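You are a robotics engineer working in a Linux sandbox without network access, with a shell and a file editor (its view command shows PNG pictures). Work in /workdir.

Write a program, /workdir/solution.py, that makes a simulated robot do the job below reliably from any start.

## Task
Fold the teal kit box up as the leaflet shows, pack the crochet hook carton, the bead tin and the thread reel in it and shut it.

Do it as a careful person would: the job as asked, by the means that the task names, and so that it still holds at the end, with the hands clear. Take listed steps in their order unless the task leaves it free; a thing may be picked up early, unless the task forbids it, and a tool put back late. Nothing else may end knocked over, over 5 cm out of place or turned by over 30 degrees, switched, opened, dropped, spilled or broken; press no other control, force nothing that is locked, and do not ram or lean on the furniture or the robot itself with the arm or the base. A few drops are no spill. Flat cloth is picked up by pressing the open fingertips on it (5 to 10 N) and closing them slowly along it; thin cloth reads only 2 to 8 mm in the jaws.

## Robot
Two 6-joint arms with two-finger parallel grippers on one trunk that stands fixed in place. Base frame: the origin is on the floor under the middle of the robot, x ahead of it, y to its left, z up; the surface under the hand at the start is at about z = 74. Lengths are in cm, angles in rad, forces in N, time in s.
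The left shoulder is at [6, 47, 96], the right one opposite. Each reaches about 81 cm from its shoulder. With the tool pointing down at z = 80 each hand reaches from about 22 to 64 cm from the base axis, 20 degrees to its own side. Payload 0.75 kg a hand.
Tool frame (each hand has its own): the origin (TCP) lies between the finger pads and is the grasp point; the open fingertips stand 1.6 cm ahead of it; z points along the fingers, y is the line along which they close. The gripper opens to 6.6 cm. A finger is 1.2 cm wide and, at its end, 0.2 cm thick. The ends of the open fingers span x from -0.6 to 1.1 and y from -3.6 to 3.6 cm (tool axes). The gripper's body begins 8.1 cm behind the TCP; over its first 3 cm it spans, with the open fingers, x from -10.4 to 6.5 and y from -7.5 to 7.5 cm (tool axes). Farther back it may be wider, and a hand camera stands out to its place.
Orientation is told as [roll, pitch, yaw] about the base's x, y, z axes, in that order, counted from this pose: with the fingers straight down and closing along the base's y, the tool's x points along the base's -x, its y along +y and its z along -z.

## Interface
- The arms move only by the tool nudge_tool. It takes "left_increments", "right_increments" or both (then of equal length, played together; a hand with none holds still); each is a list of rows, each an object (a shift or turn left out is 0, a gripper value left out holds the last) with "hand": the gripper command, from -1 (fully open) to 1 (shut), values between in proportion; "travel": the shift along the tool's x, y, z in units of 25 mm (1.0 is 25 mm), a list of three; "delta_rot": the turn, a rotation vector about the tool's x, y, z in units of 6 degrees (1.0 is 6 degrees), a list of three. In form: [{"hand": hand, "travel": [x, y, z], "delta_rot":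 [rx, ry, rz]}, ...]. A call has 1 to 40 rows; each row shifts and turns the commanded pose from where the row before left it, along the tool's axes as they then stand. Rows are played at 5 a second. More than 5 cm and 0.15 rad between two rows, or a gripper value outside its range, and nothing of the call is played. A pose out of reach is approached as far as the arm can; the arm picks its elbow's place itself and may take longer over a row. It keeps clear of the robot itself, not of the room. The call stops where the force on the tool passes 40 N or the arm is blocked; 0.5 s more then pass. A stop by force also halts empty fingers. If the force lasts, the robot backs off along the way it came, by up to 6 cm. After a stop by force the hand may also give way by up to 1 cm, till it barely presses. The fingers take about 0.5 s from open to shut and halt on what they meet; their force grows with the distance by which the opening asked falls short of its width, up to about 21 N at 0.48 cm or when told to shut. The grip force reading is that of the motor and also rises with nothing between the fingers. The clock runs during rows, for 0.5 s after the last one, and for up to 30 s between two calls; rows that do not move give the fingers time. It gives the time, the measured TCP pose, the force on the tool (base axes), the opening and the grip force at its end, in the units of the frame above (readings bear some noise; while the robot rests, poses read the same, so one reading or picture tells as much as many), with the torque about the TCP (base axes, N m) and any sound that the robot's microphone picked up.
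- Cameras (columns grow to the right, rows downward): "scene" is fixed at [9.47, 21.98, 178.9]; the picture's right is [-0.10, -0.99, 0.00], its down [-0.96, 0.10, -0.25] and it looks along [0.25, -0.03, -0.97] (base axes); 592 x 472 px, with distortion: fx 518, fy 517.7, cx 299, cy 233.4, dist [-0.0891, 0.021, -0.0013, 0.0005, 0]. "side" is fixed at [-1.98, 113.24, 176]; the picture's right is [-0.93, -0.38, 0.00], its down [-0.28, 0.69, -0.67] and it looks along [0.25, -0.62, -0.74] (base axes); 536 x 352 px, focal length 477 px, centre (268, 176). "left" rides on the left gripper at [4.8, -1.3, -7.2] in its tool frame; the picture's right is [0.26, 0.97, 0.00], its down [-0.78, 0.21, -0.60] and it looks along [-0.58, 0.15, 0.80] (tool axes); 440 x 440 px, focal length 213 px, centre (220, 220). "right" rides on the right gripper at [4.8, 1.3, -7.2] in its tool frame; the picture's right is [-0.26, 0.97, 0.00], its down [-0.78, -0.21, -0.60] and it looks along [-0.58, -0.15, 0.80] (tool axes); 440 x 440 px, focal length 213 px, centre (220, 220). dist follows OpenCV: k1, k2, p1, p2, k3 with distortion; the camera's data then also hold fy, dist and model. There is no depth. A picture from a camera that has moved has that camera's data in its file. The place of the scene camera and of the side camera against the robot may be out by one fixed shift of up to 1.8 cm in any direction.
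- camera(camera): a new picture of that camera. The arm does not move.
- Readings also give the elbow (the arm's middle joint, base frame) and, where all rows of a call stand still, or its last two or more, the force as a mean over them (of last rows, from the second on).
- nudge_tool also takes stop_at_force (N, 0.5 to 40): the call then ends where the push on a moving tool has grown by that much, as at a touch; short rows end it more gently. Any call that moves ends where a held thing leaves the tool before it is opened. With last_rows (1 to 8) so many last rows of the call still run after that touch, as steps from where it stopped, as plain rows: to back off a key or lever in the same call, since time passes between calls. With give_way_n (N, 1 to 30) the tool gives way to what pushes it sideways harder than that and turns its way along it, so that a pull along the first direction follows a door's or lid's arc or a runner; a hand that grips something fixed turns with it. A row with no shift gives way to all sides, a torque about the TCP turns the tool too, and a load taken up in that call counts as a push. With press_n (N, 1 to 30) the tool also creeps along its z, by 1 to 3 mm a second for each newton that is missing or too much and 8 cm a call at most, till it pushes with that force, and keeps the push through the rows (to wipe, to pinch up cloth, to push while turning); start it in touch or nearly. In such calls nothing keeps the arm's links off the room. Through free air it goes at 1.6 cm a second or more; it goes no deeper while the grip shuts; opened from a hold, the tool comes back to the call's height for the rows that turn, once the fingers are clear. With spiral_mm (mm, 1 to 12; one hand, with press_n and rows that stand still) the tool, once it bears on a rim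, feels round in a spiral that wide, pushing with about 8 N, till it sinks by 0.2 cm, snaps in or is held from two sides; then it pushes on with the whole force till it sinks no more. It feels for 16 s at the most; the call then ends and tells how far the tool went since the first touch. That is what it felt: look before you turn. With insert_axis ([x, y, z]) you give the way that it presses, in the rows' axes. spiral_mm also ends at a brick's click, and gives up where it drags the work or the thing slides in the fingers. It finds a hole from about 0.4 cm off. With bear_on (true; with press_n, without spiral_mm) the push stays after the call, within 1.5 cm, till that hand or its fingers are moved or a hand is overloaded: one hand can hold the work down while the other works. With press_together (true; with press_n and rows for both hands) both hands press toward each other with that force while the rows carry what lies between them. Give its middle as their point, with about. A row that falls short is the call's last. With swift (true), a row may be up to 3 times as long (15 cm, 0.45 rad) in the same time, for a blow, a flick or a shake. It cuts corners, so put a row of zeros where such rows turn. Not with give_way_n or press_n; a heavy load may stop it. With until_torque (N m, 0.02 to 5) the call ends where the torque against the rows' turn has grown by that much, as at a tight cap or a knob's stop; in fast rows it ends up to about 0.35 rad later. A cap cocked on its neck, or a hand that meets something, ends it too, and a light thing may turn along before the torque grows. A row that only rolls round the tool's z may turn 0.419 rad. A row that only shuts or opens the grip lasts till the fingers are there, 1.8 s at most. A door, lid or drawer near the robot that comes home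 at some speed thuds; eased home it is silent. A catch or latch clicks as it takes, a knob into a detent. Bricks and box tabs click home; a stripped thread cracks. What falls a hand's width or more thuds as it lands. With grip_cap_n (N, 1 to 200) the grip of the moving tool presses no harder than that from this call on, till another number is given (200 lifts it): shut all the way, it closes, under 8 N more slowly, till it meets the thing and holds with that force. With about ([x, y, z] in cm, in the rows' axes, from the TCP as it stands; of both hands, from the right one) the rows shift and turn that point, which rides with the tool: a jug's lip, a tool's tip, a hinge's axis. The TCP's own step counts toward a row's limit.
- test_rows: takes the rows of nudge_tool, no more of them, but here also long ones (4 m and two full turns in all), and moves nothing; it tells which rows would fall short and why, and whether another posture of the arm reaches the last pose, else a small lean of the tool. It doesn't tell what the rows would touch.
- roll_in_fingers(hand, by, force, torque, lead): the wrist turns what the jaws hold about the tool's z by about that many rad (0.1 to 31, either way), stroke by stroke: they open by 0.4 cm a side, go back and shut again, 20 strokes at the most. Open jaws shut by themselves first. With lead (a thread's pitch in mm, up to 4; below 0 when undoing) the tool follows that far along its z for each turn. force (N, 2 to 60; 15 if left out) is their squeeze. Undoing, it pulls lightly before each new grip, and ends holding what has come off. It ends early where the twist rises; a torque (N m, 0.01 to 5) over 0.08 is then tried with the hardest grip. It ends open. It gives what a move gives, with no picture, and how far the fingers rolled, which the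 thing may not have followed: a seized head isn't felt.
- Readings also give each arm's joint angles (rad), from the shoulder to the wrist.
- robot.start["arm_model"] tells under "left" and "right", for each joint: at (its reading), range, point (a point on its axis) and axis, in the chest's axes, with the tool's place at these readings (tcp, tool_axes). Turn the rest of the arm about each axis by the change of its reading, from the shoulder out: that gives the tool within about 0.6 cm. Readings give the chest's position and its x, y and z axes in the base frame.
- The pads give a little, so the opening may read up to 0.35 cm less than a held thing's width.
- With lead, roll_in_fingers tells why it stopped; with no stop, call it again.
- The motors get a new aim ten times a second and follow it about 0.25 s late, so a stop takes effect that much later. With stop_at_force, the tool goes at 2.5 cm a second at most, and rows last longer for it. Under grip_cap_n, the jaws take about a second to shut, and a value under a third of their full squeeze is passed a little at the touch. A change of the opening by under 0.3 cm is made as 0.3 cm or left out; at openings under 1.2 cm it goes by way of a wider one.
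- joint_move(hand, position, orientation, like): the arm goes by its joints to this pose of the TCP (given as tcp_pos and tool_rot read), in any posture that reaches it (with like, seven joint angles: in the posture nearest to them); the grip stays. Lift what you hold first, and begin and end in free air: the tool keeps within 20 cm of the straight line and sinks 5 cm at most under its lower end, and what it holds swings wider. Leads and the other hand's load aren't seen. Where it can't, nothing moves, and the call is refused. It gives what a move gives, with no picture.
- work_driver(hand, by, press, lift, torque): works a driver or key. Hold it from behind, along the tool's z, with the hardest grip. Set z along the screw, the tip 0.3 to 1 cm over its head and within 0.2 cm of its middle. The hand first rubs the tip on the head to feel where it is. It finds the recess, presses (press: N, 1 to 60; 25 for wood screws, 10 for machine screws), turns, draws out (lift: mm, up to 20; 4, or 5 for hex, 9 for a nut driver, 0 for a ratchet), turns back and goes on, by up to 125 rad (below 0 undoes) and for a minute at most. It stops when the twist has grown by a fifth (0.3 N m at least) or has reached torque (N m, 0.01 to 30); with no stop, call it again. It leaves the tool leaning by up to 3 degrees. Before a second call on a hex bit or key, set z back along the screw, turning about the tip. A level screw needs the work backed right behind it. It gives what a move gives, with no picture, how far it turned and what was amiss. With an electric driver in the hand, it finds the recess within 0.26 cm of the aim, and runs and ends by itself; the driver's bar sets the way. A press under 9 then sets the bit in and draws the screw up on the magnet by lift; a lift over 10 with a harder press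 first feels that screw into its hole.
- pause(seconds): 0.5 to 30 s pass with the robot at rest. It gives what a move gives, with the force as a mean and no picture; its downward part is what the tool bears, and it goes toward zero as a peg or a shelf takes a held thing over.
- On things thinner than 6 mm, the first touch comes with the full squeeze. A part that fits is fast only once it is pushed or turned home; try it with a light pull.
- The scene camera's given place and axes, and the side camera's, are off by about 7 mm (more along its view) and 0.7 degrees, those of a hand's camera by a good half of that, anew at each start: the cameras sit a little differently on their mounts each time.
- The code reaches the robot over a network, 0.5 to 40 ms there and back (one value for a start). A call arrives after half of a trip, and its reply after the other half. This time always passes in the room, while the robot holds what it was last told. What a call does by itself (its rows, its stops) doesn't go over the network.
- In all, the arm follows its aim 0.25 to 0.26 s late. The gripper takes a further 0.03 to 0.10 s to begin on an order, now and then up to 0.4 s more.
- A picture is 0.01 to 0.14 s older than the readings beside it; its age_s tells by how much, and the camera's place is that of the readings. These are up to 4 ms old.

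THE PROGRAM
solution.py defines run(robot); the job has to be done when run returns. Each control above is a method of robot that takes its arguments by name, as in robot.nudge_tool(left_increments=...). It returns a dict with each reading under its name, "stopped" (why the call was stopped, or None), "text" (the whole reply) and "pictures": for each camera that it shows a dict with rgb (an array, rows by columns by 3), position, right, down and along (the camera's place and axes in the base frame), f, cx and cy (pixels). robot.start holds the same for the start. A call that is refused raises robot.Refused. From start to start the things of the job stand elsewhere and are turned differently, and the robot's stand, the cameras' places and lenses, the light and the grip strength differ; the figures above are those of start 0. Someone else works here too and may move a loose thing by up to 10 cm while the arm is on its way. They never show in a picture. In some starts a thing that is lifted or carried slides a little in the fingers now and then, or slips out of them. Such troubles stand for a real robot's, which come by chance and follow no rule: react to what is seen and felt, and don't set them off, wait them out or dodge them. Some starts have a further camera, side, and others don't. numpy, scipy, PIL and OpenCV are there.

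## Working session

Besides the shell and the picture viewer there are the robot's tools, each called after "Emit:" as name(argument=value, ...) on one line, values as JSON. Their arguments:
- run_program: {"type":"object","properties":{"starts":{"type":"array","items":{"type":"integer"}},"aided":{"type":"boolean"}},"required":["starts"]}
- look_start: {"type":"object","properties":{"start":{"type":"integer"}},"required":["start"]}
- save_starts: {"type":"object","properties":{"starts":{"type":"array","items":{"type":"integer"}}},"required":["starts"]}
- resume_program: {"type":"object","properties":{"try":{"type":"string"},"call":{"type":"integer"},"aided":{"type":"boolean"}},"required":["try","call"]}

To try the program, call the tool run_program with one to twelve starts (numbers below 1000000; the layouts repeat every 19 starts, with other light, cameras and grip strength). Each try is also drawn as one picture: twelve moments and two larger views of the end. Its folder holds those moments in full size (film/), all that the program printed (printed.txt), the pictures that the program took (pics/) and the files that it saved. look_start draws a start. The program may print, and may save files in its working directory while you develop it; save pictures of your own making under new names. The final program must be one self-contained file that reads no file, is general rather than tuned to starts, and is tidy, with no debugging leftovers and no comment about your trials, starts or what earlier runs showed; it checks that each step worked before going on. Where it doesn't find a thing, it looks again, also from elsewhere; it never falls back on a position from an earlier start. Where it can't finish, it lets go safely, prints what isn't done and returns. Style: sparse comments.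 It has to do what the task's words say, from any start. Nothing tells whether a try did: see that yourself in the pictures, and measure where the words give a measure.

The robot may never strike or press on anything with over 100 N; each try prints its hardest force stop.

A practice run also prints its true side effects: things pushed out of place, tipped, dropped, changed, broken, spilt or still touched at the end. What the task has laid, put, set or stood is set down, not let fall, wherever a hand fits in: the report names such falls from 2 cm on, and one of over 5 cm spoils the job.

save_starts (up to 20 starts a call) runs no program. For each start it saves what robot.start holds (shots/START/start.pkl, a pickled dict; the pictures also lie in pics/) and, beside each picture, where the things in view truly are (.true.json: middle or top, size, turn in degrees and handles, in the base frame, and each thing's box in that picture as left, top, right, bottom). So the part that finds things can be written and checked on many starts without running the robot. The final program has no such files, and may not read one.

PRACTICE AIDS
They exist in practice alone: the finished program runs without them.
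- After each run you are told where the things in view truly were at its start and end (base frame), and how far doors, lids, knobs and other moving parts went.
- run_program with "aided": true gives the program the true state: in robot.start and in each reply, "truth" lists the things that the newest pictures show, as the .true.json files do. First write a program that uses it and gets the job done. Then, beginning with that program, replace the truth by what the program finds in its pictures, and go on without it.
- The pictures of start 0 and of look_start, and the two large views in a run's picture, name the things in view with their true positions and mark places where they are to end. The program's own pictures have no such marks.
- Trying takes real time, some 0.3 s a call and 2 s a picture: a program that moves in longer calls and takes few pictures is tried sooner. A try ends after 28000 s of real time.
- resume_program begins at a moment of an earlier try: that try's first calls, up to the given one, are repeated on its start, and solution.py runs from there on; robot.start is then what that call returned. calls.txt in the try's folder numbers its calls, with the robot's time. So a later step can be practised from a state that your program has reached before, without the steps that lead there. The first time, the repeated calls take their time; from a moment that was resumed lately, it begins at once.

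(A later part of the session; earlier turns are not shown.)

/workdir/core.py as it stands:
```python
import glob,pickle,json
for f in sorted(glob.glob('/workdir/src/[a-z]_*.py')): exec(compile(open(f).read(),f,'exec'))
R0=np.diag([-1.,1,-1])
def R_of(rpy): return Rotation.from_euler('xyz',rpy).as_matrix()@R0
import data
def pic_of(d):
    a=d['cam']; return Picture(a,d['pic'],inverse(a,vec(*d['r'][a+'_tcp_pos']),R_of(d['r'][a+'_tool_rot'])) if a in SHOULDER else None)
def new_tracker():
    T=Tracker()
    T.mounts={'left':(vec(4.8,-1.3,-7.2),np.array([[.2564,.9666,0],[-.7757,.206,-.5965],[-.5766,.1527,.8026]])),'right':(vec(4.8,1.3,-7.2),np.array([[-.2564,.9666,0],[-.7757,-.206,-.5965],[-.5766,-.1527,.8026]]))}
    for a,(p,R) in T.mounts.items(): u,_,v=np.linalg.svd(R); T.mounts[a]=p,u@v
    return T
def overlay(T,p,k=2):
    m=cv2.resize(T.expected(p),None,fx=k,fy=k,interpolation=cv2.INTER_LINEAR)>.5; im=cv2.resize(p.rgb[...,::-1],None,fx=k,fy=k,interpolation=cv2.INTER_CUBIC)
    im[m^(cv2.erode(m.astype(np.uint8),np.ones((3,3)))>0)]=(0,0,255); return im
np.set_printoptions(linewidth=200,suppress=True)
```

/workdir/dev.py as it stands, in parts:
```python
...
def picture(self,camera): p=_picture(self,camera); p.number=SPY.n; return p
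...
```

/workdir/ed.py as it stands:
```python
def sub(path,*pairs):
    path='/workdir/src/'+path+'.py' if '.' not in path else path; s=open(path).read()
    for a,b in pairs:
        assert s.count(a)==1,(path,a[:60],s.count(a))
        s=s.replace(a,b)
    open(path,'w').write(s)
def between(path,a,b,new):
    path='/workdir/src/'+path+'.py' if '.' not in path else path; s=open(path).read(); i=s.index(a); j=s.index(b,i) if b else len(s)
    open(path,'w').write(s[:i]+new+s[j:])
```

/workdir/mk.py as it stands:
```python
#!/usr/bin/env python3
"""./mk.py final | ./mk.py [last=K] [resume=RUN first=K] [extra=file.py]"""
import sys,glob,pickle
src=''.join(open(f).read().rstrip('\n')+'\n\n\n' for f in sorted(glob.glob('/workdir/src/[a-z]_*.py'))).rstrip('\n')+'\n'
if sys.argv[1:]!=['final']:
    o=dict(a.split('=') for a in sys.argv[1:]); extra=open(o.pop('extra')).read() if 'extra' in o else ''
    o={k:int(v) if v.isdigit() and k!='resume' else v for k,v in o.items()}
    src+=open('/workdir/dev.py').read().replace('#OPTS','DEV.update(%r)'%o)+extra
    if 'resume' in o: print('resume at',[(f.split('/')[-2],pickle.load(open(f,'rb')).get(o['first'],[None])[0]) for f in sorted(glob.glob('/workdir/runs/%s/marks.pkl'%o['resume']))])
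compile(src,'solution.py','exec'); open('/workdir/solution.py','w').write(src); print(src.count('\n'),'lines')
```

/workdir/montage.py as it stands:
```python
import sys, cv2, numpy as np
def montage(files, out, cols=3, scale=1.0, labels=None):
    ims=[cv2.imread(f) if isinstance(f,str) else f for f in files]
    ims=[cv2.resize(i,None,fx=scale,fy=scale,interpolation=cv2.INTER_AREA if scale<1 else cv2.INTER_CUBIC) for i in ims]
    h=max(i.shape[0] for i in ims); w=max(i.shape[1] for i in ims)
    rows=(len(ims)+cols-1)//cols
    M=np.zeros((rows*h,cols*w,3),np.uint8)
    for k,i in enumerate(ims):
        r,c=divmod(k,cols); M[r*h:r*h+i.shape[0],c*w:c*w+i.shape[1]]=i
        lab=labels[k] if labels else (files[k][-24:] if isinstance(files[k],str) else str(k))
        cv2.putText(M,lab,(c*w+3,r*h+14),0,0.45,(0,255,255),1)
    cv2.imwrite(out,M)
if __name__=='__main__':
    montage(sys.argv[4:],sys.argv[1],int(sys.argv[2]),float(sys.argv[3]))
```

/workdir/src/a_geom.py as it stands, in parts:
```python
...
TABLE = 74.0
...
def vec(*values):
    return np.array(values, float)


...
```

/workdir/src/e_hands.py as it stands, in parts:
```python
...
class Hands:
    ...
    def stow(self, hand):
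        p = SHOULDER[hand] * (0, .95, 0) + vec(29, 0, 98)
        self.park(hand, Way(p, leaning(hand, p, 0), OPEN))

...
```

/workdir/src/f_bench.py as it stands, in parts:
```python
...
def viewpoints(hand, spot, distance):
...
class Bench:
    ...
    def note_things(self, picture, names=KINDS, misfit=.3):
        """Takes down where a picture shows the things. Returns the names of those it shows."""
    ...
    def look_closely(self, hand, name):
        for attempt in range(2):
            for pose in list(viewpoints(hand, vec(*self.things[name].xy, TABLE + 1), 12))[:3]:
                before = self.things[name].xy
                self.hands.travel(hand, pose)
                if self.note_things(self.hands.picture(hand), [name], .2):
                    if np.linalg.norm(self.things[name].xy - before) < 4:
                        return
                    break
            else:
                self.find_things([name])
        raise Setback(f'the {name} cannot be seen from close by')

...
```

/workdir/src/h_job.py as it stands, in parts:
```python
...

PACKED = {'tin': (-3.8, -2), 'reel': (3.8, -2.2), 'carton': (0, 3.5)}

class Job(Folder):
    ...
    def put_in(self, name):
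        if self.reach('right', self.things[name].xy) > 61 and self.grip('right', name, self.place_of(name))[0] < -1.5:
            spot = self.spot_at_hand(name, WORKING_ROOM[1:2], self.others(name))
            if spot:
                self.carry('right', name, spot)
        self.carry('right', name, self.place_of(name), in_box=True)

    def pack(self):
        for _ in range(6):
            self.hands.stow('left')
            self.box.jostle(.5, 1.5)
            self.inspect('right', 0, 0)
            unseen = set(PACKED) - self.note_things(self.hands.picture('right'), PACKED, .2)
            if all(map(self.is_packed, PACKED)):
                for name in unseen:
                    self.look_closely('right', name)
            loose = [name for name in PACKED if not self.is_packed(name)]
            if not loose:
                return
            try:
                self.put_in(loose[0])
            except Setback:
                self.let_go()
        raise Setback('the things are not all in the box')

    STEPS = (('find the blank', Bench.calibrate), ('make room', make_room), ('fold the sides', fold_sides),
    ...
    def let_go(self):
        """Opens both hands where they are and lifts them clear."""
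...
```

```bash
cd /workdir && awk '/== 11/,0' runs/068_start78/trace.txt | cut -c1-125 | head -120; ls runs/068_start78/pics | awk -F_ '$1>655 && $1<684' | grep png | tr '\n' ' '
```

```text
595 == 11 pack the things
596   . travel  L12 (-11.08 45.92 22.31) g6.60/0 F[10, -2, 1] fw=90 t=95 iw=84 l=5 fl=77 ns=90 nw=92 nfe=90 fs=90 fw=92 ffe=9
597   . travel  R19 (-0.75 -1.38 19.37) g6.60/0 F[-12, -19, -5] fw=90 t=95 iw=84 bw=14 fl=77 ns=90 nfe=90 nbe=90 fs=90 ffe=90
599   SEE sr q0.02 0.01 1 c461 (38.7 -1.6 -1) d(-0.06 -0.02 0.2) l 4~1[5] 
600   THINGS r tin UNSEEN reel UNSEEN carton UNSEEN
600 carry right tin Spot(xy=array([34.91927478, -3.58606465]), heading=-0.8194319077495724)
601   . travel  R11 (-3.39 -24.80 12.84) g6.60/0 F[-2, -1, 3] fw=90 t=95 iw=84 l=5 fl=77 ns=90 nw=92 nfe=90 nbe=90 fs=90 ffe=
602   THINGS r tin [ 36.1 -25.9] h180 [-1.1  0.1]
603   . travel  R7 (-2.60 -24.67 3.59) g6.60/0 F[0, 0, 4] fw=90 t=95 iw=84 l=5 fl=77 ns=90 nw=92 nfe=90 nbe=90 fs=90 ffe=90 b
604   . carry  R3 (-2.80 -24.59 0.39) g6.60/0 F[-6, -4, 4] fw=90 t=95 iw=84 l=5 fl=77 ns=90 nw=92 nfe=90 nbe=90 fs=90 ffe=90 
605   . carry  R1 (-2.65 -24.55 0.33) g4.77/10 F[-9, -7, 4] fw=90 t=95 iw=84 l=5 fl=77 ns=90 nw=92 nfe=90 nbe=90 fs=90 ffe=90
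606   . carry  R20 (-2.98 -4.92 7.47) g2.98/0 F[5, 6, 0] fw=90 t=95 iw=84 bw=14 fl=77 ns=90 nfe=90 nbe=90 fs=90 ffe=90 fbe=90
607   . carry  R1 (-2.99 -4.94 7.46) g5.88/0 F[2, 4, 1] fw=90 t=95 iw=84 bw=14 fl=77 ns=90 nfe=90 nbe=90 fs=90 ffe=90 fbe=90 
608   . carry  R1 (-2.99 -4.95 7.45) g5.88/0 F[3, 4, 0] fw=90 t=95 iw=84 bw=14 fl=77 ns=90 nfe=90 nbe=90 fs=90 ffe=90 fbe=90 
608 SETBACK carry the tin did not stay in the grip
609   .   L3 (-11.24 45.98 22.26) g6.60/0 F[0, 0, 0] fw=90 t=95 iw=84 bw=14 fl=77 ns=90 nfe=90 nbe=90 fs=90 ffe=90 fbe=90 box
610   .   R3 (-2.95 -5.03 8.50) g6.58/0 F[0, -1, -6] fw=90 t=95 iw=84 bw=14 fl=77 ns=90 nfe=90 nbe=90 fs=90 ffe=90 fbe=90 box
611   . travel  R6 (-0.98 -1.20 20.36) g6.58/0 F[-12, -19, -6] fw=90 t=95 iw=84 bw=14 fl=77 ns=90 nfe=90 nbe=90 fs=90 ffe=90 
613   SEE sr q0.02 0.01 1 c460 (38.7 -1.3 -1) d(-0.08 -0.02 -0.1)  
614   THINGS r tin UNSEEN reel UNSEEN carton UNSEEN
614 carry right tin Spot(xy=array([34.88897222, -3.26733259]), heading=-1.1164620042097244)
615   . travel  R11 (-3.04 -25.38 12.46) g6.58/0 F[2, 2, 5] fw=90 t=95 iw=84 l=5 fl=77 ns=90 nw=92 nfe=90 nbe=90 fs=90 ffe=90
616   THINGS r tin UNSEEN
617   . travel  R21 (-6.08 -24.27 12.47) g6.58/0 F[1, 2, 7] fw=90 t=95 iw=84 l=5 fl=77 ns=90 nw=92 nfe=90 nbe=90 fs=90 ffe=90
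618   THINGS r tin UNSEEN
619   . travel  R37 (-3.19 -28.53 11.96) g6.58/0 F[2, -1, 6] fw=90 t=95 iw=84 l=5 fl=77 ns=90 nw=92 nfe=90 fs=90 fw=92 ffe=90
620   THINGS r tin [ 35.9 -12.6] h152 [-1.5 -0. ]
621   . travel  R21 (-3.34 -12.45 13.07) g6.58/0 F[0, -1, 4] fw=90 t=95 iw=84 bw=14 fl=77 ns=90 nfe=90 nbe=90 fs=90 ffe=90 fb
622   THINGS r tin [ 36.3 -12.6] h34 [-1.1  0. ]
623   . travel  R12 (-2.34 -11.26 3.69) g6.58/0 F[3, 2, 5] fw=90 t=95 iw=84 bw=14 fl=77 ns=90 nfe=90 nbe=90 fs=90 ffe=90 fbe=
624   . carry  R3 (-2.49 -11.37 0.31) g6.58/0 F[-8, -7, 5] fw=90 t=95 iw=84 bw=14 fl=77 ns=90 nfe=90 nbe=90 fs=90 ffe=90 fbe=
625   . carry  R1 (-2.26 -11.12 0.35) g0.00/0 F[-4, -3, 4] fw=90 t=95 iw=84 bw=14 fl=77 ns=90 nfe=90 nbe=90 fs=90 ffe=90 fbe=
626   . carry  R1 (-2.23 -11.12 0.33) g5.91/0 F[-4, -3, 4] fw=90 t=95 iw=84 bw=14 fl=77 ns=90 nfe=90 nbe=90 fs=90 ffe=90 fbe=
627   . carry  R5 (-2.00 -11.15 7.31) g5.91/0 F[-2, -1, -9] fw=90 t=95 iw=84 bw=14 fl=77 ns=90 nfe=90 nbe=90 fs=90 ffe=90 fbe
627 SETBACK carry the tin did not stay in the grip
628   .   L3 (-11.42 45.46 22.29) g6.60/0 F[-1, 2, -2] fw=90 t=95 iw=84 bw=14 fl=77 ns=90 nfe=90 nbe=90 fs=90 ffe=90 fbe=90 b
629   .   R3 (-1.70 -11.05 8.21) g6.60/0 F[-1, 0, -6] fw=90 t=95 iw=84 bw=14 fl=77 ns=90 nfe=90 nbe=90 fs=90 ffe=90 fbe=90 bo
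630   . travel  R10 (-0.89 -1.09 20.06) g6.60/0 F[-10, -15, -4] fw=90 t=95 iw=84 bw=14 fl=77 ns=90 nfe=90 nbe=90 fs=90 ffe=90
632   SEE sr q0.02 0.01 0 c478 (38.8 -1.4 -1) d(-0.04 -0.07 -0.1)  
633   THINGS r tin UNSEEN reel UNSEEN carton UNSEEN
633 carry right tin Spot(xy=array([34.92217516, -3.31279312]), heading=-1.116645568640246)
634   . travel  R9 (-2.99 -12.28 12.38) g6.60/0 F[3, 4, 4] fw=90 t=95 iw=84 bw=14 fl=77 ns=90 nfe=90 nbe=90 fs=90 ffe=90 fbe=
634   MISS right [-0.03 -0.27 -0.57] 0.4
635   THINGS r tin [ 38.  -21.1] h45 [-1. -0.]
636   . travel  R6 (-1.34 -20.29 12.98) g6.60/0 F[2, 2, 5] fw=90 t=95 iw=84 fl=77 ns=90 nw=92 nfe=90 nbe=90 fs=90 ffe=90 fbe=
637   THINGS r tin [ 37.9 -21.1] h180 [-1.1  0. ]
638   . travel  R7 (-0.44 -19.50 3.81) g6.60/0 F[3, 2, 5] fw=90 t=95 iw=84 fl=77 ns=90 nw=92 nfe=90 nbe=90 fs=90 ffe=90 fbe=9
639   . carry  R3 (-0.56 -19.53 0.67) g6.60/0 F[2, 1, 6] fw=90 t=95 iw=84 fl=77 ns=90 nw=92 nfe=90 nbe=90 fs=90 ffe=90 fbe=90
640   . carry  R1 (-0.60 -19.56 0.49) g4.79/10 F[1, 0, 6] fw=90 t=95 iw=84 fl=77 ns=90 nw=92 nfe=90 nbe=90 fs=90 ffe=90 fbe=9
641   . carry  R20 (-3.51 -2.09 3.15) g4.79/9 F[3, 3, 4] fw=90 t=95 iw=84 bw=14 ns=90 nw=92 nfe=90 nbe=90 fs=90 ffe=90 fbe=90
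642   . carry  R4 (-3.86 -2.12 0.68) g4.79/10 F[-2, -4, 7] fw=90 t=95 iw=84 bw=14 l=5 ns=90 nfe=90 nbe=90 fs=90 ffe=90 fbe=90
643   . carry  R1 (-3.95 -2.20 0.39) g5.89/0 F[-4, -6, 4] fw=90 t=95 iw=84 bw=14 l=5 ns=90 nfe=90 nbe=90 fs=90 ffe=90 fbe=90 
644   . carry  R5 (-3.75 -1.88 7.44) g5.89/0 F[-2, -1, -7] fw=90 t=95 iw=84 bw=14 ns=90 nw=92 nfe=90 nbe=90 fs=90 ffe=90 fbe=
645   . travel  R6 (-0.75 -1.33 20.05) g6.59/0 F[4, 5, -3] fw=90 t=95 iw=84 bw=14 fl=77 ns=90 nfe=90 nbe=90 fs=90 ffe=90 fbe=
647   SEE sr q0.02 0.01 1 c466 (38.4 -1.3 -2) d(-0.04 -0.06 0.2)  
648   THINGS r tin [34.6 -3.4] h180 [-1.2  0.1] reel UNSEEN carton UNSEEN
648 carry right reel Spot(xy=array([42.08925518, -3.59448779]), heading=-1.8142315835605207)
649   . travel  R11 (19.79 -22.37 12.96) g6.59/0 F[4, 3, 6] fw=90 t=95 iw=84 l=5 fl=77 nw=92 nfe=90 fs=90 fw=92 ffe=90 box [3
650   THINGS r reel [ 58.2 -23.9] h90 [-1.   0.2]
651   . travel  R12 (20.03 -22.06 3.17) g6.19/0 F[2, 3, 4] fw=90 t=95 iw=84 l=5 fl=77 ns=90 nw=92 nfe=90 fs=90 ffe=90 fbe=90 
651   MISS right [-0.57 -0.03 -0.38] 0.6
652   . carry  R3 (20.78 -21.65 0.72) g6.19/0 F[-11, -6, 6] fw=90 t=95 iw=84 l=5 fl=77 nw=92 nfe=90 fs=90 fw=92 ffe=90 fbe=90
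653   . carry  R1 (20.97 -21.65 0.75) g4.09/9 F[-9, -5, 4] fw=90 t=95 iw=84 l=5 fl=77 nw=92 nfe=90 fs=90 fw=92 ffe=90 fbe=90 
654   . carry  R17 (15.36 -15.56 7.94) g4.08/10 F[-11, -11, 2] fw=90 t=95 iw=84 bw=14 fl=77 ns=90 nw=92 nfe=90 fs=90 ffe=90 f
655   . carry  R3 (15.40 -15.54 7.96) g6.58/0 F[-8, -8, 2] fw=90 t=95 iw=84 bw=14 fl=77 ns=90 nw=92 nfe=90 fs=90 ffe=90 fbe=9
656   . carry  R2 (15.50 -15.41 8.02) g0.00/0 F[2, 2, 4] fw=90 t=95 iw=84 bw=14 fl=77 ns=90 nw=92 nfe=90 fs=90 ffe=90 fbe=90 
658 DROP 2 0.43 [('tin', [35.8, -3.5, 75.1], 0), ('reel', [54.4, -17.2, 76.0], 41), ('carton', [52.1, -24.4, 74.8], 0)]
659   . carry  R1 (15.33 -15.39 7.93) g5.21/0 F[-11, -10, 2] fw=90 t=95 iw=84 fl=77 ns=90 nw=92 nfe=90 fs=90 ffe=90 fbe=90 bo
660   . carry  R1 (15.35 -15.39 7.93) g5.21/0 F[-10, -8, 1] fw=90 t=95 iw=84 fl=77 ns=90 nw=92 nfe=90 fs=90 ffe=90 fbe=90 box
660 SETBACK carry the reel did not stay in the grip
661   .   L3 (-11.34 45.09 22.44) g6.60/0 F[6, 0, -2] fw=90 t=95 iw=84 fl=77 ns=90 nw=92 nfe=90 fs=90 ffe=90 fbe=90 box [39.6
662   .   R3 (15.83 -15.72 8.44) g6.60/0 F[-1, -2, -7] fw=90 t=95 iw=84 fl=77 ns=90 nw=92 nfe=90 fs=90 ffe=90 fbe=90 box [39.
663   . travel  R15 (-0.56 -1.69 20.20) g6.60/0 F[-13, -18, -5] fw=90 t=95 iw=84 bw=14 fl=77 ns=90 nfe=90 nbe=90 fs=90 ffe=90
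665   SEE sr q0.02 0.01 0 c462 (38.3 -1.2 -2) d(-0.09 -0.03 0.1)  
666   THINGS r tin [34.6 -3.4] h180 [-1.2  0.1] reel UNSEEN carton UNSEEN
666 carry right reel Spot(xy=array([42.03666924, -3.57288622]), heading=-1.9114176177142461)
667   . travel  R11 (19.76 -22.28 12.53) g6.60/0 F[3, 2, 5] fw=90 t=95 iw=84 l=5 fl=77 nw=92 nfe=90 fs=90 ffe=90 fbe=90 box [
668   THINGS r reel UNSEEN
669   . travel  R19 (16.73 -20.96 12.28) g6.60/0 F[3, 2, 5] fw=90 t=95 iw=84 l=5 fl=77 ns=90 nw=92 nfe=90 fs=90 ffe=90 fbe=90
670   THINGS r reel UNSEEN
671   . travel  R33 (19.09 -25.56 12.16) g6.60/0 F[2, 0, 5] fw=90 t=95 iw=84 l=5 fl=77 nw=92 nfe=90 fs=90 fw=92 ffe=90 fbe=90
672   THINGS r reel UNSEEN
672 find_things
673   . travel  R27 (-8.42 -43.94 22.30) g6.60/0 F[10, 2, 2] fw=90 t=95 iw=84 bw=14 l=5 fl=77 nw=92 nfe=90 nbe=90 fw=92 ffe=9
674   THINGS s reel [ 53.8 -17.2] h90 [-0.6  0. ]
675   . travel  R15 (15.33 -15.96 12.77) g6.60/0 F[-12, -8, 1] fw=90 t=95 iw=84 fl=77 ns=90 nw=92 nfe=90 fs=90 ffe=90 fbe=90 
676   THINGS r reel UNSEEN
677   . travel  R19 (12.22 -14.70 12.29) g6.60/0 F[-1, -1, 3] fw=90 t=95 iw=84 fl=77 ns=90 nw=92 nfe=90 fs=90 ffe=90 fbe=90 b
678   THINGS r reel UNSEEN
679   . travel  R33 (14.32 -19.64 12.65) g6.60/0 F[3, 2, 5] fw=90 t=95 iw=84 fl=77 ns=90 nw=92 nfe=90 fs=90 ffe=90 fbe=90 box
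679   MISS right [-0.51 -0.31  0.37] 0.6
680   THINGS r reel UNSEEN
680 find_things
681   . travel  R27 (-7.94 -43.51 22.34) g6.60/0 F[11, 1, 1] fw=90 t=95 iw=84 bw=14 l=5 fl=77 nw=92 nfe=90 nbe=90 fw=92 ffe=9
682   THINGS s reel [ 53.8 -17.2] h90 [-0.6  0. ]
682 SETBACK carry the reel cannot be seen from close by
683   .   L3 (-11.12 44.94 22.78) g6.60/0 F[-2, 0, -5] fw=90 t=95 iw=84 bw=14 l=5 fl=77 nw=92 nfe=90 nbe=90 fw=92 ffe=90 box 
684   .   R3 (-7.97 -43.48 22.31) g6.60/0 F[-6, -2, -2] fw=90 t=95 iw=84 bw=14 l=5 fl=77 nw=92 nfe=90 nbe=90 fw=92 ffe=90 box
685   . travel  R18 (-0.90 -1.33 19.89) g6.60/0 F[-12, -18, -4] fw=90 t=95 iw=84 bw=14 fl=77 ns=90 nfe=90 nbe=90 fs=90 ffe=90
687   SEE sr q0.02 0.01 1 c464 (38.3 -1.2 -2) d(-0.11 -0.02 0.1)  
688   THINGS r tin [34.7 -3.4] h45 [-1.1  0.1] reel UNSEEN carton UNSEEN
688 carry right reel Spot(xy=array([42.02246798, -3.55985431]), heading=-1.9043711394941594)
689   . travel  R10 (15.14 -16.02 13.04) g6.60/0 F[3, 2, 5] fw=90 t=95 iw=84 fl=77 ns=90 nw=92 nfe=90 fs=90 ffe=90 fbe=90 box
690   THINGS r reel UNSEEN
691   . travel  R19 (11.89 -14.66 12.41) g6.60/0 F[3, 2, 5] fw=90 t=95 iw=84 fl=77 ns=90 nw=92 nfe=90 fs=90 ffe=90 fbe=90 box
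692   THINGS r reel UNSEEN
693   . travel  R33 (14.67 -19.52 11.97) g6.60/0 F[1, 1, 4] fw=90 t=95 iw=84 fl=77 ns=90 nw=92 nfe=90 fs=90 ffe=90 fbe=90 box
694   THINGS r reel UNSEEN
694 find_things
695   . travel  R27 (-7.98 -43.89 22.25) g6.60/0 F[12, 1, 0] fw=90 t=95 iw=84 bw=14 l=5 fl=77 nw=92 nfe=90 nbe=90 fw=92 ffe=9
696   THINGS s reel [ 53.8 -17.2] h90 [-0.6  0. ]
697   . travel  R15 (15.09 -15.75 13.09) g6.60/0 F[-4, -3, 3] fw=90 t=95 iw=84 fl=77 ns=90 nw=92 nfe=90 fs=90 ffe=90 fbe=90 b
698   THINGS r reel UNSEEN
699   . travel  R19 (11.93 -14.93 12.53) g6.60/0 F[2, 2, 4] fw=90 t=95 iw=84 fl=77 ns=90 nw=92 nfe=90 fs=90 ffe=90 fbe=90 box
700   THINGS r reel UNSEEN
701   . travel  R33 (14.98 -19.48 11.66) g6.60/0 F[-5, -1, 2] fw=90 t=95 iw=84 fl=77 ns=90 nw=92 nfe=90 fs=90 ffe=90 fbe=90 b
701   MISS right [ 0.15 -0.13 -0.61] 0.2
702   THINGS r reel UNSEEN
702 find_things
703   . travel  R28 (-8.26 -43.82 22.60) g6.60/0 F[11, 2, 1] fw=90 t=95 iw=84 bw=14 l=5 fl=77 nw=92 nfe=90 nbe=90 fw=92 ffe=9
660_scene.png 661_right.png 662_right.png 664_right.png 666_right.png 675_scene.png 676_right.png 677_right.png 679_right.png 
```

```bash
cd /workdir && cd runs/068_start78 && grep -n "" calls.txt | sed -n '674,684p' | cut -c1-100; python3 ../../montage.py ../../v/m.png 3 1 pics/676_right.png pics/677_right.png pics/679_right.png; python3 - <<'E'
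import pickle
L=pickle.load(open('log.pkl','rb'))
for e in L:
    if e['n'] in (606,): print(e['text'][-700:])
E
```

```text
674:674 1148.6 s camera
675:675 1152.3 s nudge_tool
676:676 1152.3 s camera
677:677 1156.7 s nudge_tool
678:678 1156.7 s camera
679:679 1164.0 s nudge_tool
680:680 1164.0 s camera
681:681 1170.0 s nudge_tool
682:682 1170.0 s camera
683:683 1171.3 s nudge_tool
684:684 1172.4 s nudge_tool
nt angles: [0.098, -0.403, 0.0, 2.25, 0.017, 1.232, -0.038]
left_elbow: [-0.31, 47.6, 125.89]
right_tcp_pos: [36.59, -5.62, 83.06]
right_tool_rot: [-0.018, -0.044, 0.794]
right_contact_force: [4.7, 6.3, 0.2]
right_moment: [-0.18, 0.09, 0.0]
right_finger_gap: 2.98
right_gripper_force: 0.1
right_joint angles: [0.944, 0.677, 0.0, 1.328, -0.026, 1.096, 0.161]
right_elbow: [19.8, -28.01, 115.61]
right joints allow a turn about the tool's z of: [2.793, -3.142]
chest position: [-0.01, 0.0, 95.99]
chest axes: [[1.0, 0.0, 0.0], [0.0, 1.0, 0.0], [0.0, 0.0, 1.0]]
stops so far: 1, the hardest at 40 N
stopped in row 15 (right hand): the held thing left the tool; the commanded pose is now the measured one
```

View /workdir/v/m.png

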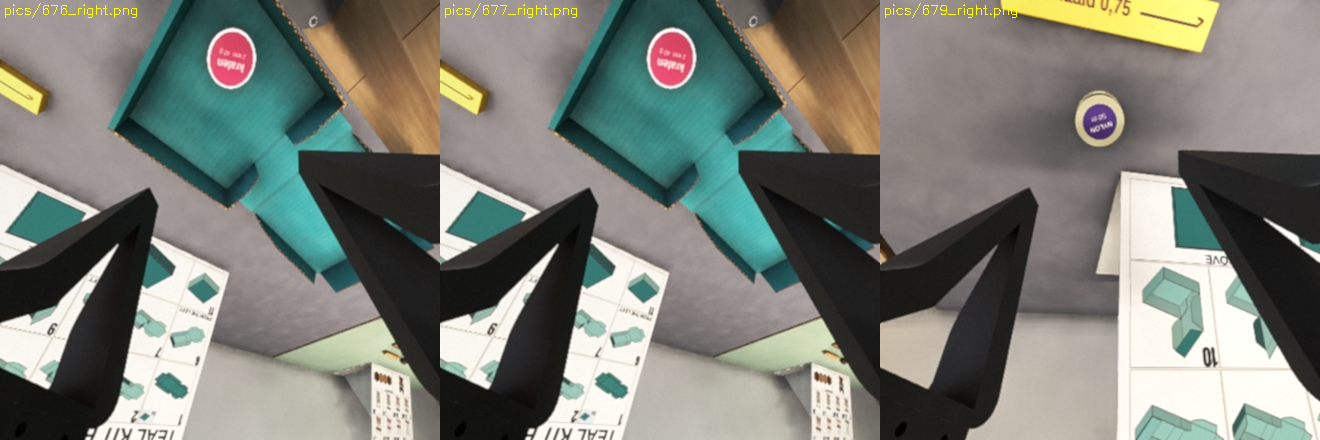

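```bash
cd /workdir && cat rl.py | head -20; cd runs/068_start78; python3 - <<'E'
import pickle,glob
L=pickle.load(open('log.pkl','rb'))
print(len([e for e in L if 'camera' in e and e['n']<=676]))
F=sorted(glob.glob('pics/*.png'),key=lambda f:int(f.split('/')[1].split('_')[0])); print(len(F),F[:8],F[-3:])
E
```

```text
"""python3 rl.py RUN COLS [t] n.. : replays the looks that ended at calls n -> v/m.png (t: overlay the truth instead)"""
from core import *
NAMES={'left side':'near side','right side':'far side','left front ear':'near front ear','right front ear':'far front ear','left back ear':'near back ear','right back ear':'far back ear','front wall':'front','wall top':'top','inner wall':'inner','back wall':'back','lid':'lid','lid flap':'flap','left lid wing':'near wing','right lid wing':'far wing','crochet hook carton':'carton','bead tin':'tin','thread reel':'reel','box':'box'}
class Run:
    def __init__(s,run):
        s.dir='/workdir/runs/'+run; s.L=pickle.load(open(s.dir+'/log.pkl','rb')); s.marks=pickle.load(open(s.dir+'/marks.pkl','rb'))
        s.looks,s.misses=pickle.load(open(s.dir+'/looks.pkl','rb'))
        m=pickle.loads(s.marks[max(s.marks)][1]); s.mounts,s.clear,s.bias=m[2],m[8],m[11]; s.shots={r['n']:r for r in s.L if 'camera' in r}
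        s.files=dict(zip(s.shots,[f for f in sorted(glob.glob(s.dir+'/pics/*.png')) if '/000_' not in f][-len(s.shots):]))
    def picture(s,n):
        r=s.shots[n]; p=Picture(r['camera'],dict(r['data'],rgb=cv2.imread(s.files[n])[...,::-1].copy()),r['joints']); T=Tracker(); T.mounts=s.mounts; T.state=r['state']; p.hide(r['balls'],*T.eye(p))
        if r['open'] and n>s.marks[1][0]: p.known*=s.clear[r['camera']]
        return p
    def tracker(s,look):
        T=Tracker(); T.mounts=s.mounts; T.state,T.P=[a.copy() for a in look['before']]; return T
    def truth(s,n):
        T={}
        for r in s.L:
            if r['n']<=n:
                for t in r.get('truth') or []:
226
508 ['pics/000_scene.png', 'pics/000_left.png', 'pics/000_right.png', 'pics/000_side.png', 'pics/004_scene.png', 'pics/006_left.png', 'pics/009_left.png', 'pics/011_left.png'] ['pics/1269_right.png', 'pics/1271_right.png', 'pics/1273_scene.png']
```

```bash
cd /workdir/runs/068_start78; python3 - <<'E'
import pickle,glob,os
L=pickle.load(open('log.pkl','rb')); N=[e['n'] for e in L if 'camera' in e]
F=[f for f in sorted(glob.glob('pics/*.png'),key=lambda f:int(f.split('/')[1].split('_')[0])) if '/000_' not in f]
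print(len(N),len(F)); M=dict(zip(N,F[-len(N):]))
os.system('python3 ../../montage.py ../../v/m.png 3 1 '+' '.join(M[n] for n in (676,678,680)))
E
```

```text
504 504
```

View /workdir/v/m.png

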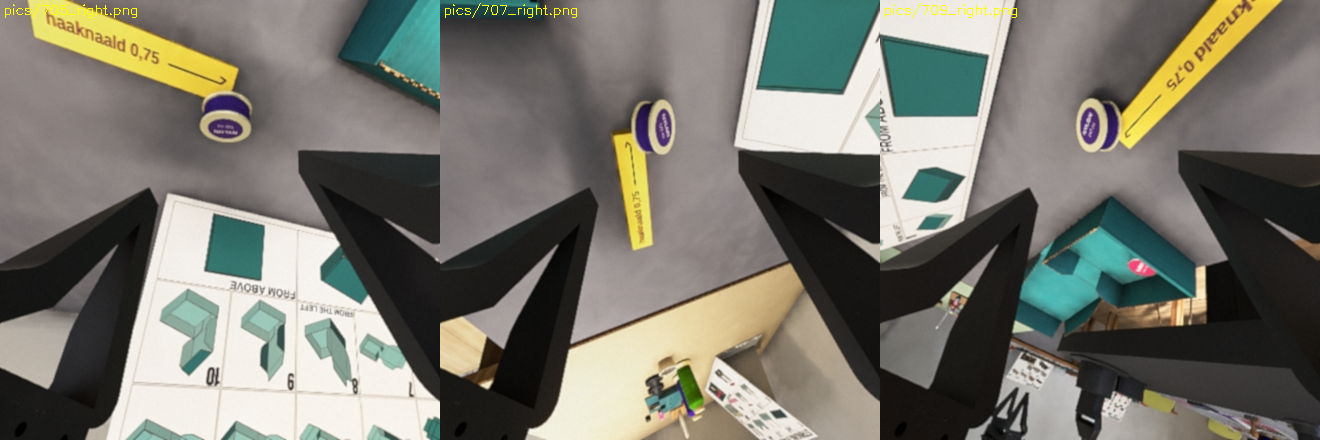

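```bash
cd /workdir && cat > t_ed.py <<'E'
from ed import sub
sub('src/f_bench.py',
("""        for attempt in range(2):
            for pose in list(viewpoints(hand, vec(*self.things[name].xy, TABLE + 1), 12))[:3]:""",
"""        # less strictly at last, for a thing that leans on another
        for misfit in (.2, .2, .45):
            for pose in list(viewpoints(hand, vec(*self.things[name].xy, TABLE + 1), 12))[:3]:"""),
("self.note_things(self.hands.picture(hand), [name], .2):","self.note_things(self.hands.picture(hand), [name], misfit):"))
sub('src/h_job.py',
("PACKED = {'tin': (-3.8, -2), 'reel': (3.8, -2.2), 'carton': (0, 3.5)}","PACKED = {'carton': (0, 3.5), 'tin': (-3.8, -2), 'reel': (3.8, -2.2)}"),
("""        for _ in range(6):
            self.hands.stow('left')""","""        failed = []
        for _ in range(8):
            self.hands.stow('left')"""),
("""            try:
                self.put_in(loose[0])
            except Setback:
                self.let_go()
""","""            name = min(loose, key=lambda name: failed.count(name) // 2)
            try:
                self.put_in(name)
            except Setback:
                failed.append(name)
                self.let_go()
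"""))
E
PYTHONPATH=. python3 t_ed.py && ./mk.py && sed -i 's/if b.xy\[1\]<-8 or h==.left. or o\[0\]<-.6 else 0/if b.xy[1]<-8 or h=="left" or o[0]<-.25 else 0/' mock.py && (timeout 550 python3 mock.py 0 1 2 3 4 5 6 7 8 9 > /tmp/a.txt 2>&1 & timeout 550 python3 mock.py 10 11 12 13 14 15 16 17 18 > /tmp/b.txt 2>&1; wait); cat /tmp/a.txt /tmp/b.txt | grep -v "^$" | grep -v "^ *box\|^0@\|^==" | sed 's/0@0.*12@/ 12@/' | cut -c1-330 | head -70; rm -f log.pkl marks.pkl trace.txt looks.pkl
```

```text
1930 lines
rc(38 -12)>(51 -24)s0.0t0 rt(30 -0)>(34 -26)s0.1t0 lr(53 10)>(34 -1)s0.0t10 rr(34 -1)>(58 -24)s0.0t10 rc(51 -24)>(38 2)s-0.5t20 rt(34 -26)>(35 -4)s-0.3t0 rr(58 -24)>(42 -4)s-0.4t10  12@459 calls 469 6s
rc(33 -21)>(51 -24)s0.1t0 rt(35 -11)>(35 -26)s0.1t0 rr(45 -8)>(58 -24)s0.0t10 rc(51 -24)>(38 2)s-0.5t20 rt(35 -26)>(35 -4)s-0.3t0 rr(58 -24)>(42 -4)s-0.4t10  12@449 calls 459 5s
rc(49 -27)>(51 -24)s0.1t0 rt(43 -17)>(36 -26)s0.1t0 rr(60 -14)>(58 -24)s-0.1t20 rc(51 -24)>(38 2)s-0.5t20 rt(36 -26)>(35 -4)s-0.3t0 rr(58 -24)>(42 -4)s-0.4t10  12@448 calls 458 5s
rc(36 -20)>(51 -24)s0.1t0 rt(30 -11)>(34 -26)s0.1t0 rr(38 -9)>(58 -24)s0.0t10 rc(51 -24)>(38 2)s-0.5t20 rt(34 -26)>(35 -4)s-0.3t0 rr(58 -24)>(42 -4)s-0.4t10  12@450 calls 460 5s
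rc(40 -15)>(51 -24)s0.1t0 rt(33 -1)>(34 -26)s0.1t0 rr(47 -2)>(58 -24)s-0.1t20 rc(51 -24)>(38 2)s-0.5t20 rt(34 -26)>(35 -4)s-0.3t0 rr(58 -24)>(42 -4)s-0.4t10  12@456 calls 466 5s
rc(41 -34)>(50 -24)s0.1t0 rt(34 -22)>(34 -26)s0.1t0 rc(50 -24)>(38 2)s-0.5t20 rt(34 -26)>(35 -4)s-0.3t0 rr(56 -17)>(42 -4)s-0.4t10  12@440 calls 450 5s
rc(40 -19)>(51 -24)s0.1t0 rt(29 -2)>(34 -26)s0.1t0 rr(39 -5)>(58 -24)s0.0t10 rc(51 -24)>(38 2)s-0.5t20 rt(34 -26)>(35 -4)s-0.3t0 rr(58 -24)>(42 -4)s-0.4t10  12@450 calls 460 5s
rc(50 -17)>(54 -20)s0.1t0 rt(37 -11)>(36 -26)s0.1t0 rr(51 -6)>(49 -28)s-0.1t20 rc(54 -20)>(38 2)s-0.5t20 rt(36 -26)>(35 -4)s-0.3t0 rr(49 -28)>(42 -4)s-0.4t0  12@445 calls 455 6s
rc(45 -15)>(54 -20)s0.1t0 rt(29 -9)>(34 -26)s0.1t0 rr(33 -1)>(49 -28)s0.1t0 rc(54 -20)>(38 2)s-0.5t20 rt(34 -26)>(35 -4)s-0.3t0 rr(49 -28)>(42 -4)s-0.4t0  12@445 calls 455 5s
rc(39 -11)>(54 -20)s0.1t0 rt(39 -2)>(36 -26)s0.1t0 lr(54 -0)>(34 -1)s-0.2t40 rr(34 -1)>(49 -28)s0.1t0 rc(54 -20)>(38 2)s-0.5t20 rt(36 -26)>(35 -4)s-0.3t0 rr(49 -28)>(42 -4)s-0.4t0  12@467 calls 477 6s
rc(46 -18)>(51 -24)s0.1t0 rt(31 -8)>(34 -26)s0.1t0 rr(50 -5)>(58 -24)s-0.1t20 rc(51 -24)>(38 2)s-0.5t20 rt(34 -26)>(35 -4)s-0.3t0 rr(58 -24)>(42 -4)s-0.4t10  12@456 calls 466 6s
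rc(45 -16)>(54 -20)s0.1t0 rt(25 -7)>(34 -26)s-0.1t20 rc(54 -20)>(58 -24)s-0.0t10 rr(40 -7)>(51 -22)s0.1t0 rc(58 -24)>(38 2)s-0.5t20 rt(34 -26)>(35 -4)s-0.3t0 rr(51 -22)>(42 -4)s-0.4t0  12@464 calls 474 6s
rc(38 -15)>(51 -24)s0.1t0 rt(33 -7)>(34 -26)s0.1t0 rr(40 -7)>(58 -24)s0.0t10 rc(51 -24)>(38 2)s-0.5t20 rt(34 -26)>(35 -4)s-0.3t0 rr(58 -24)>(42 -4)s-0.4t10  12@450 calls 460 5s
rc(42 -16)>(51 -24)s0.1t0 rt(32 -7)>(34 -26)s0.1t0 rr(52 -4)>(58 -24)s-0.1t20 rc(51 -24)>(38 2)s-0.5t20 rt(34 -26)>(35 -4)s-0.3t0 rr(58 -24)>(42 -4)s-0.4t10  12@449 calls 459 5s
rc(45 -18)>(51 -24)s0.1t0 rt(27 -6)>(34 -26)s0.0t10 rr(50 -8)>(58 -24)s0.0t10 rc(51 -24)>(38 2)s-0.5t20 rt(34 -26)>(35 -4)s-0.3t0 rr(58 -24)>(42 -4)s-0.4t10  12@450 calls 460 5s
rc(43 -19)>(51 -24)s0.1t0 rt(30 0)>(34 -26)s0.1t0 rr(39 -8)>(58 -24)s0.0t10 rc(51 -24)>(38 2)s-0.5t20 rt(34 -26)>(35 -4)s-0.3t0 rr(58 -24)>(42 -4)s-0.4t10  12@457 calls 467 5s
rc(39 -12)>(54 -20)s0.1t0 rt(31 -2)>(34 -26)s0.1t0 rc(54 -20)>(38 2)s-0.5t20 rt(34 -26)>(35 -4)s-0.3t0 rr(54 -3)>(42 -4)s-1.0t30 rr(54 -3)>(42 -4)s-1.0t30  12@447 calls 457 6s
rc(42 -21)>(51 -24)s0.1t0 rt(31 -11)>(34 -26)s0.1t0 rr(40 -3)>(58 -24)s0.0t10 rc(51 -24)>(38 2)s-0.5t20 rt(34 -26)>(35 -4)s-0.3t0 rr(58 -24)>(42 -4)s-0.4t10  12@452 calls 462 6s
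rc(33 -16)>(51 -24)s0.1t0 rt(30 -5)>(34 -26)s0.1t0 rr(44 -12)>(58 -24)s0.0t10 rc(51 -24)>(38 2)s-0.5t20 rt(34 -26)>(35 -4)s-0.3t0 rr(58 -24)>(42 -4)s-0.4t10  12@449 calls 459 5s
```

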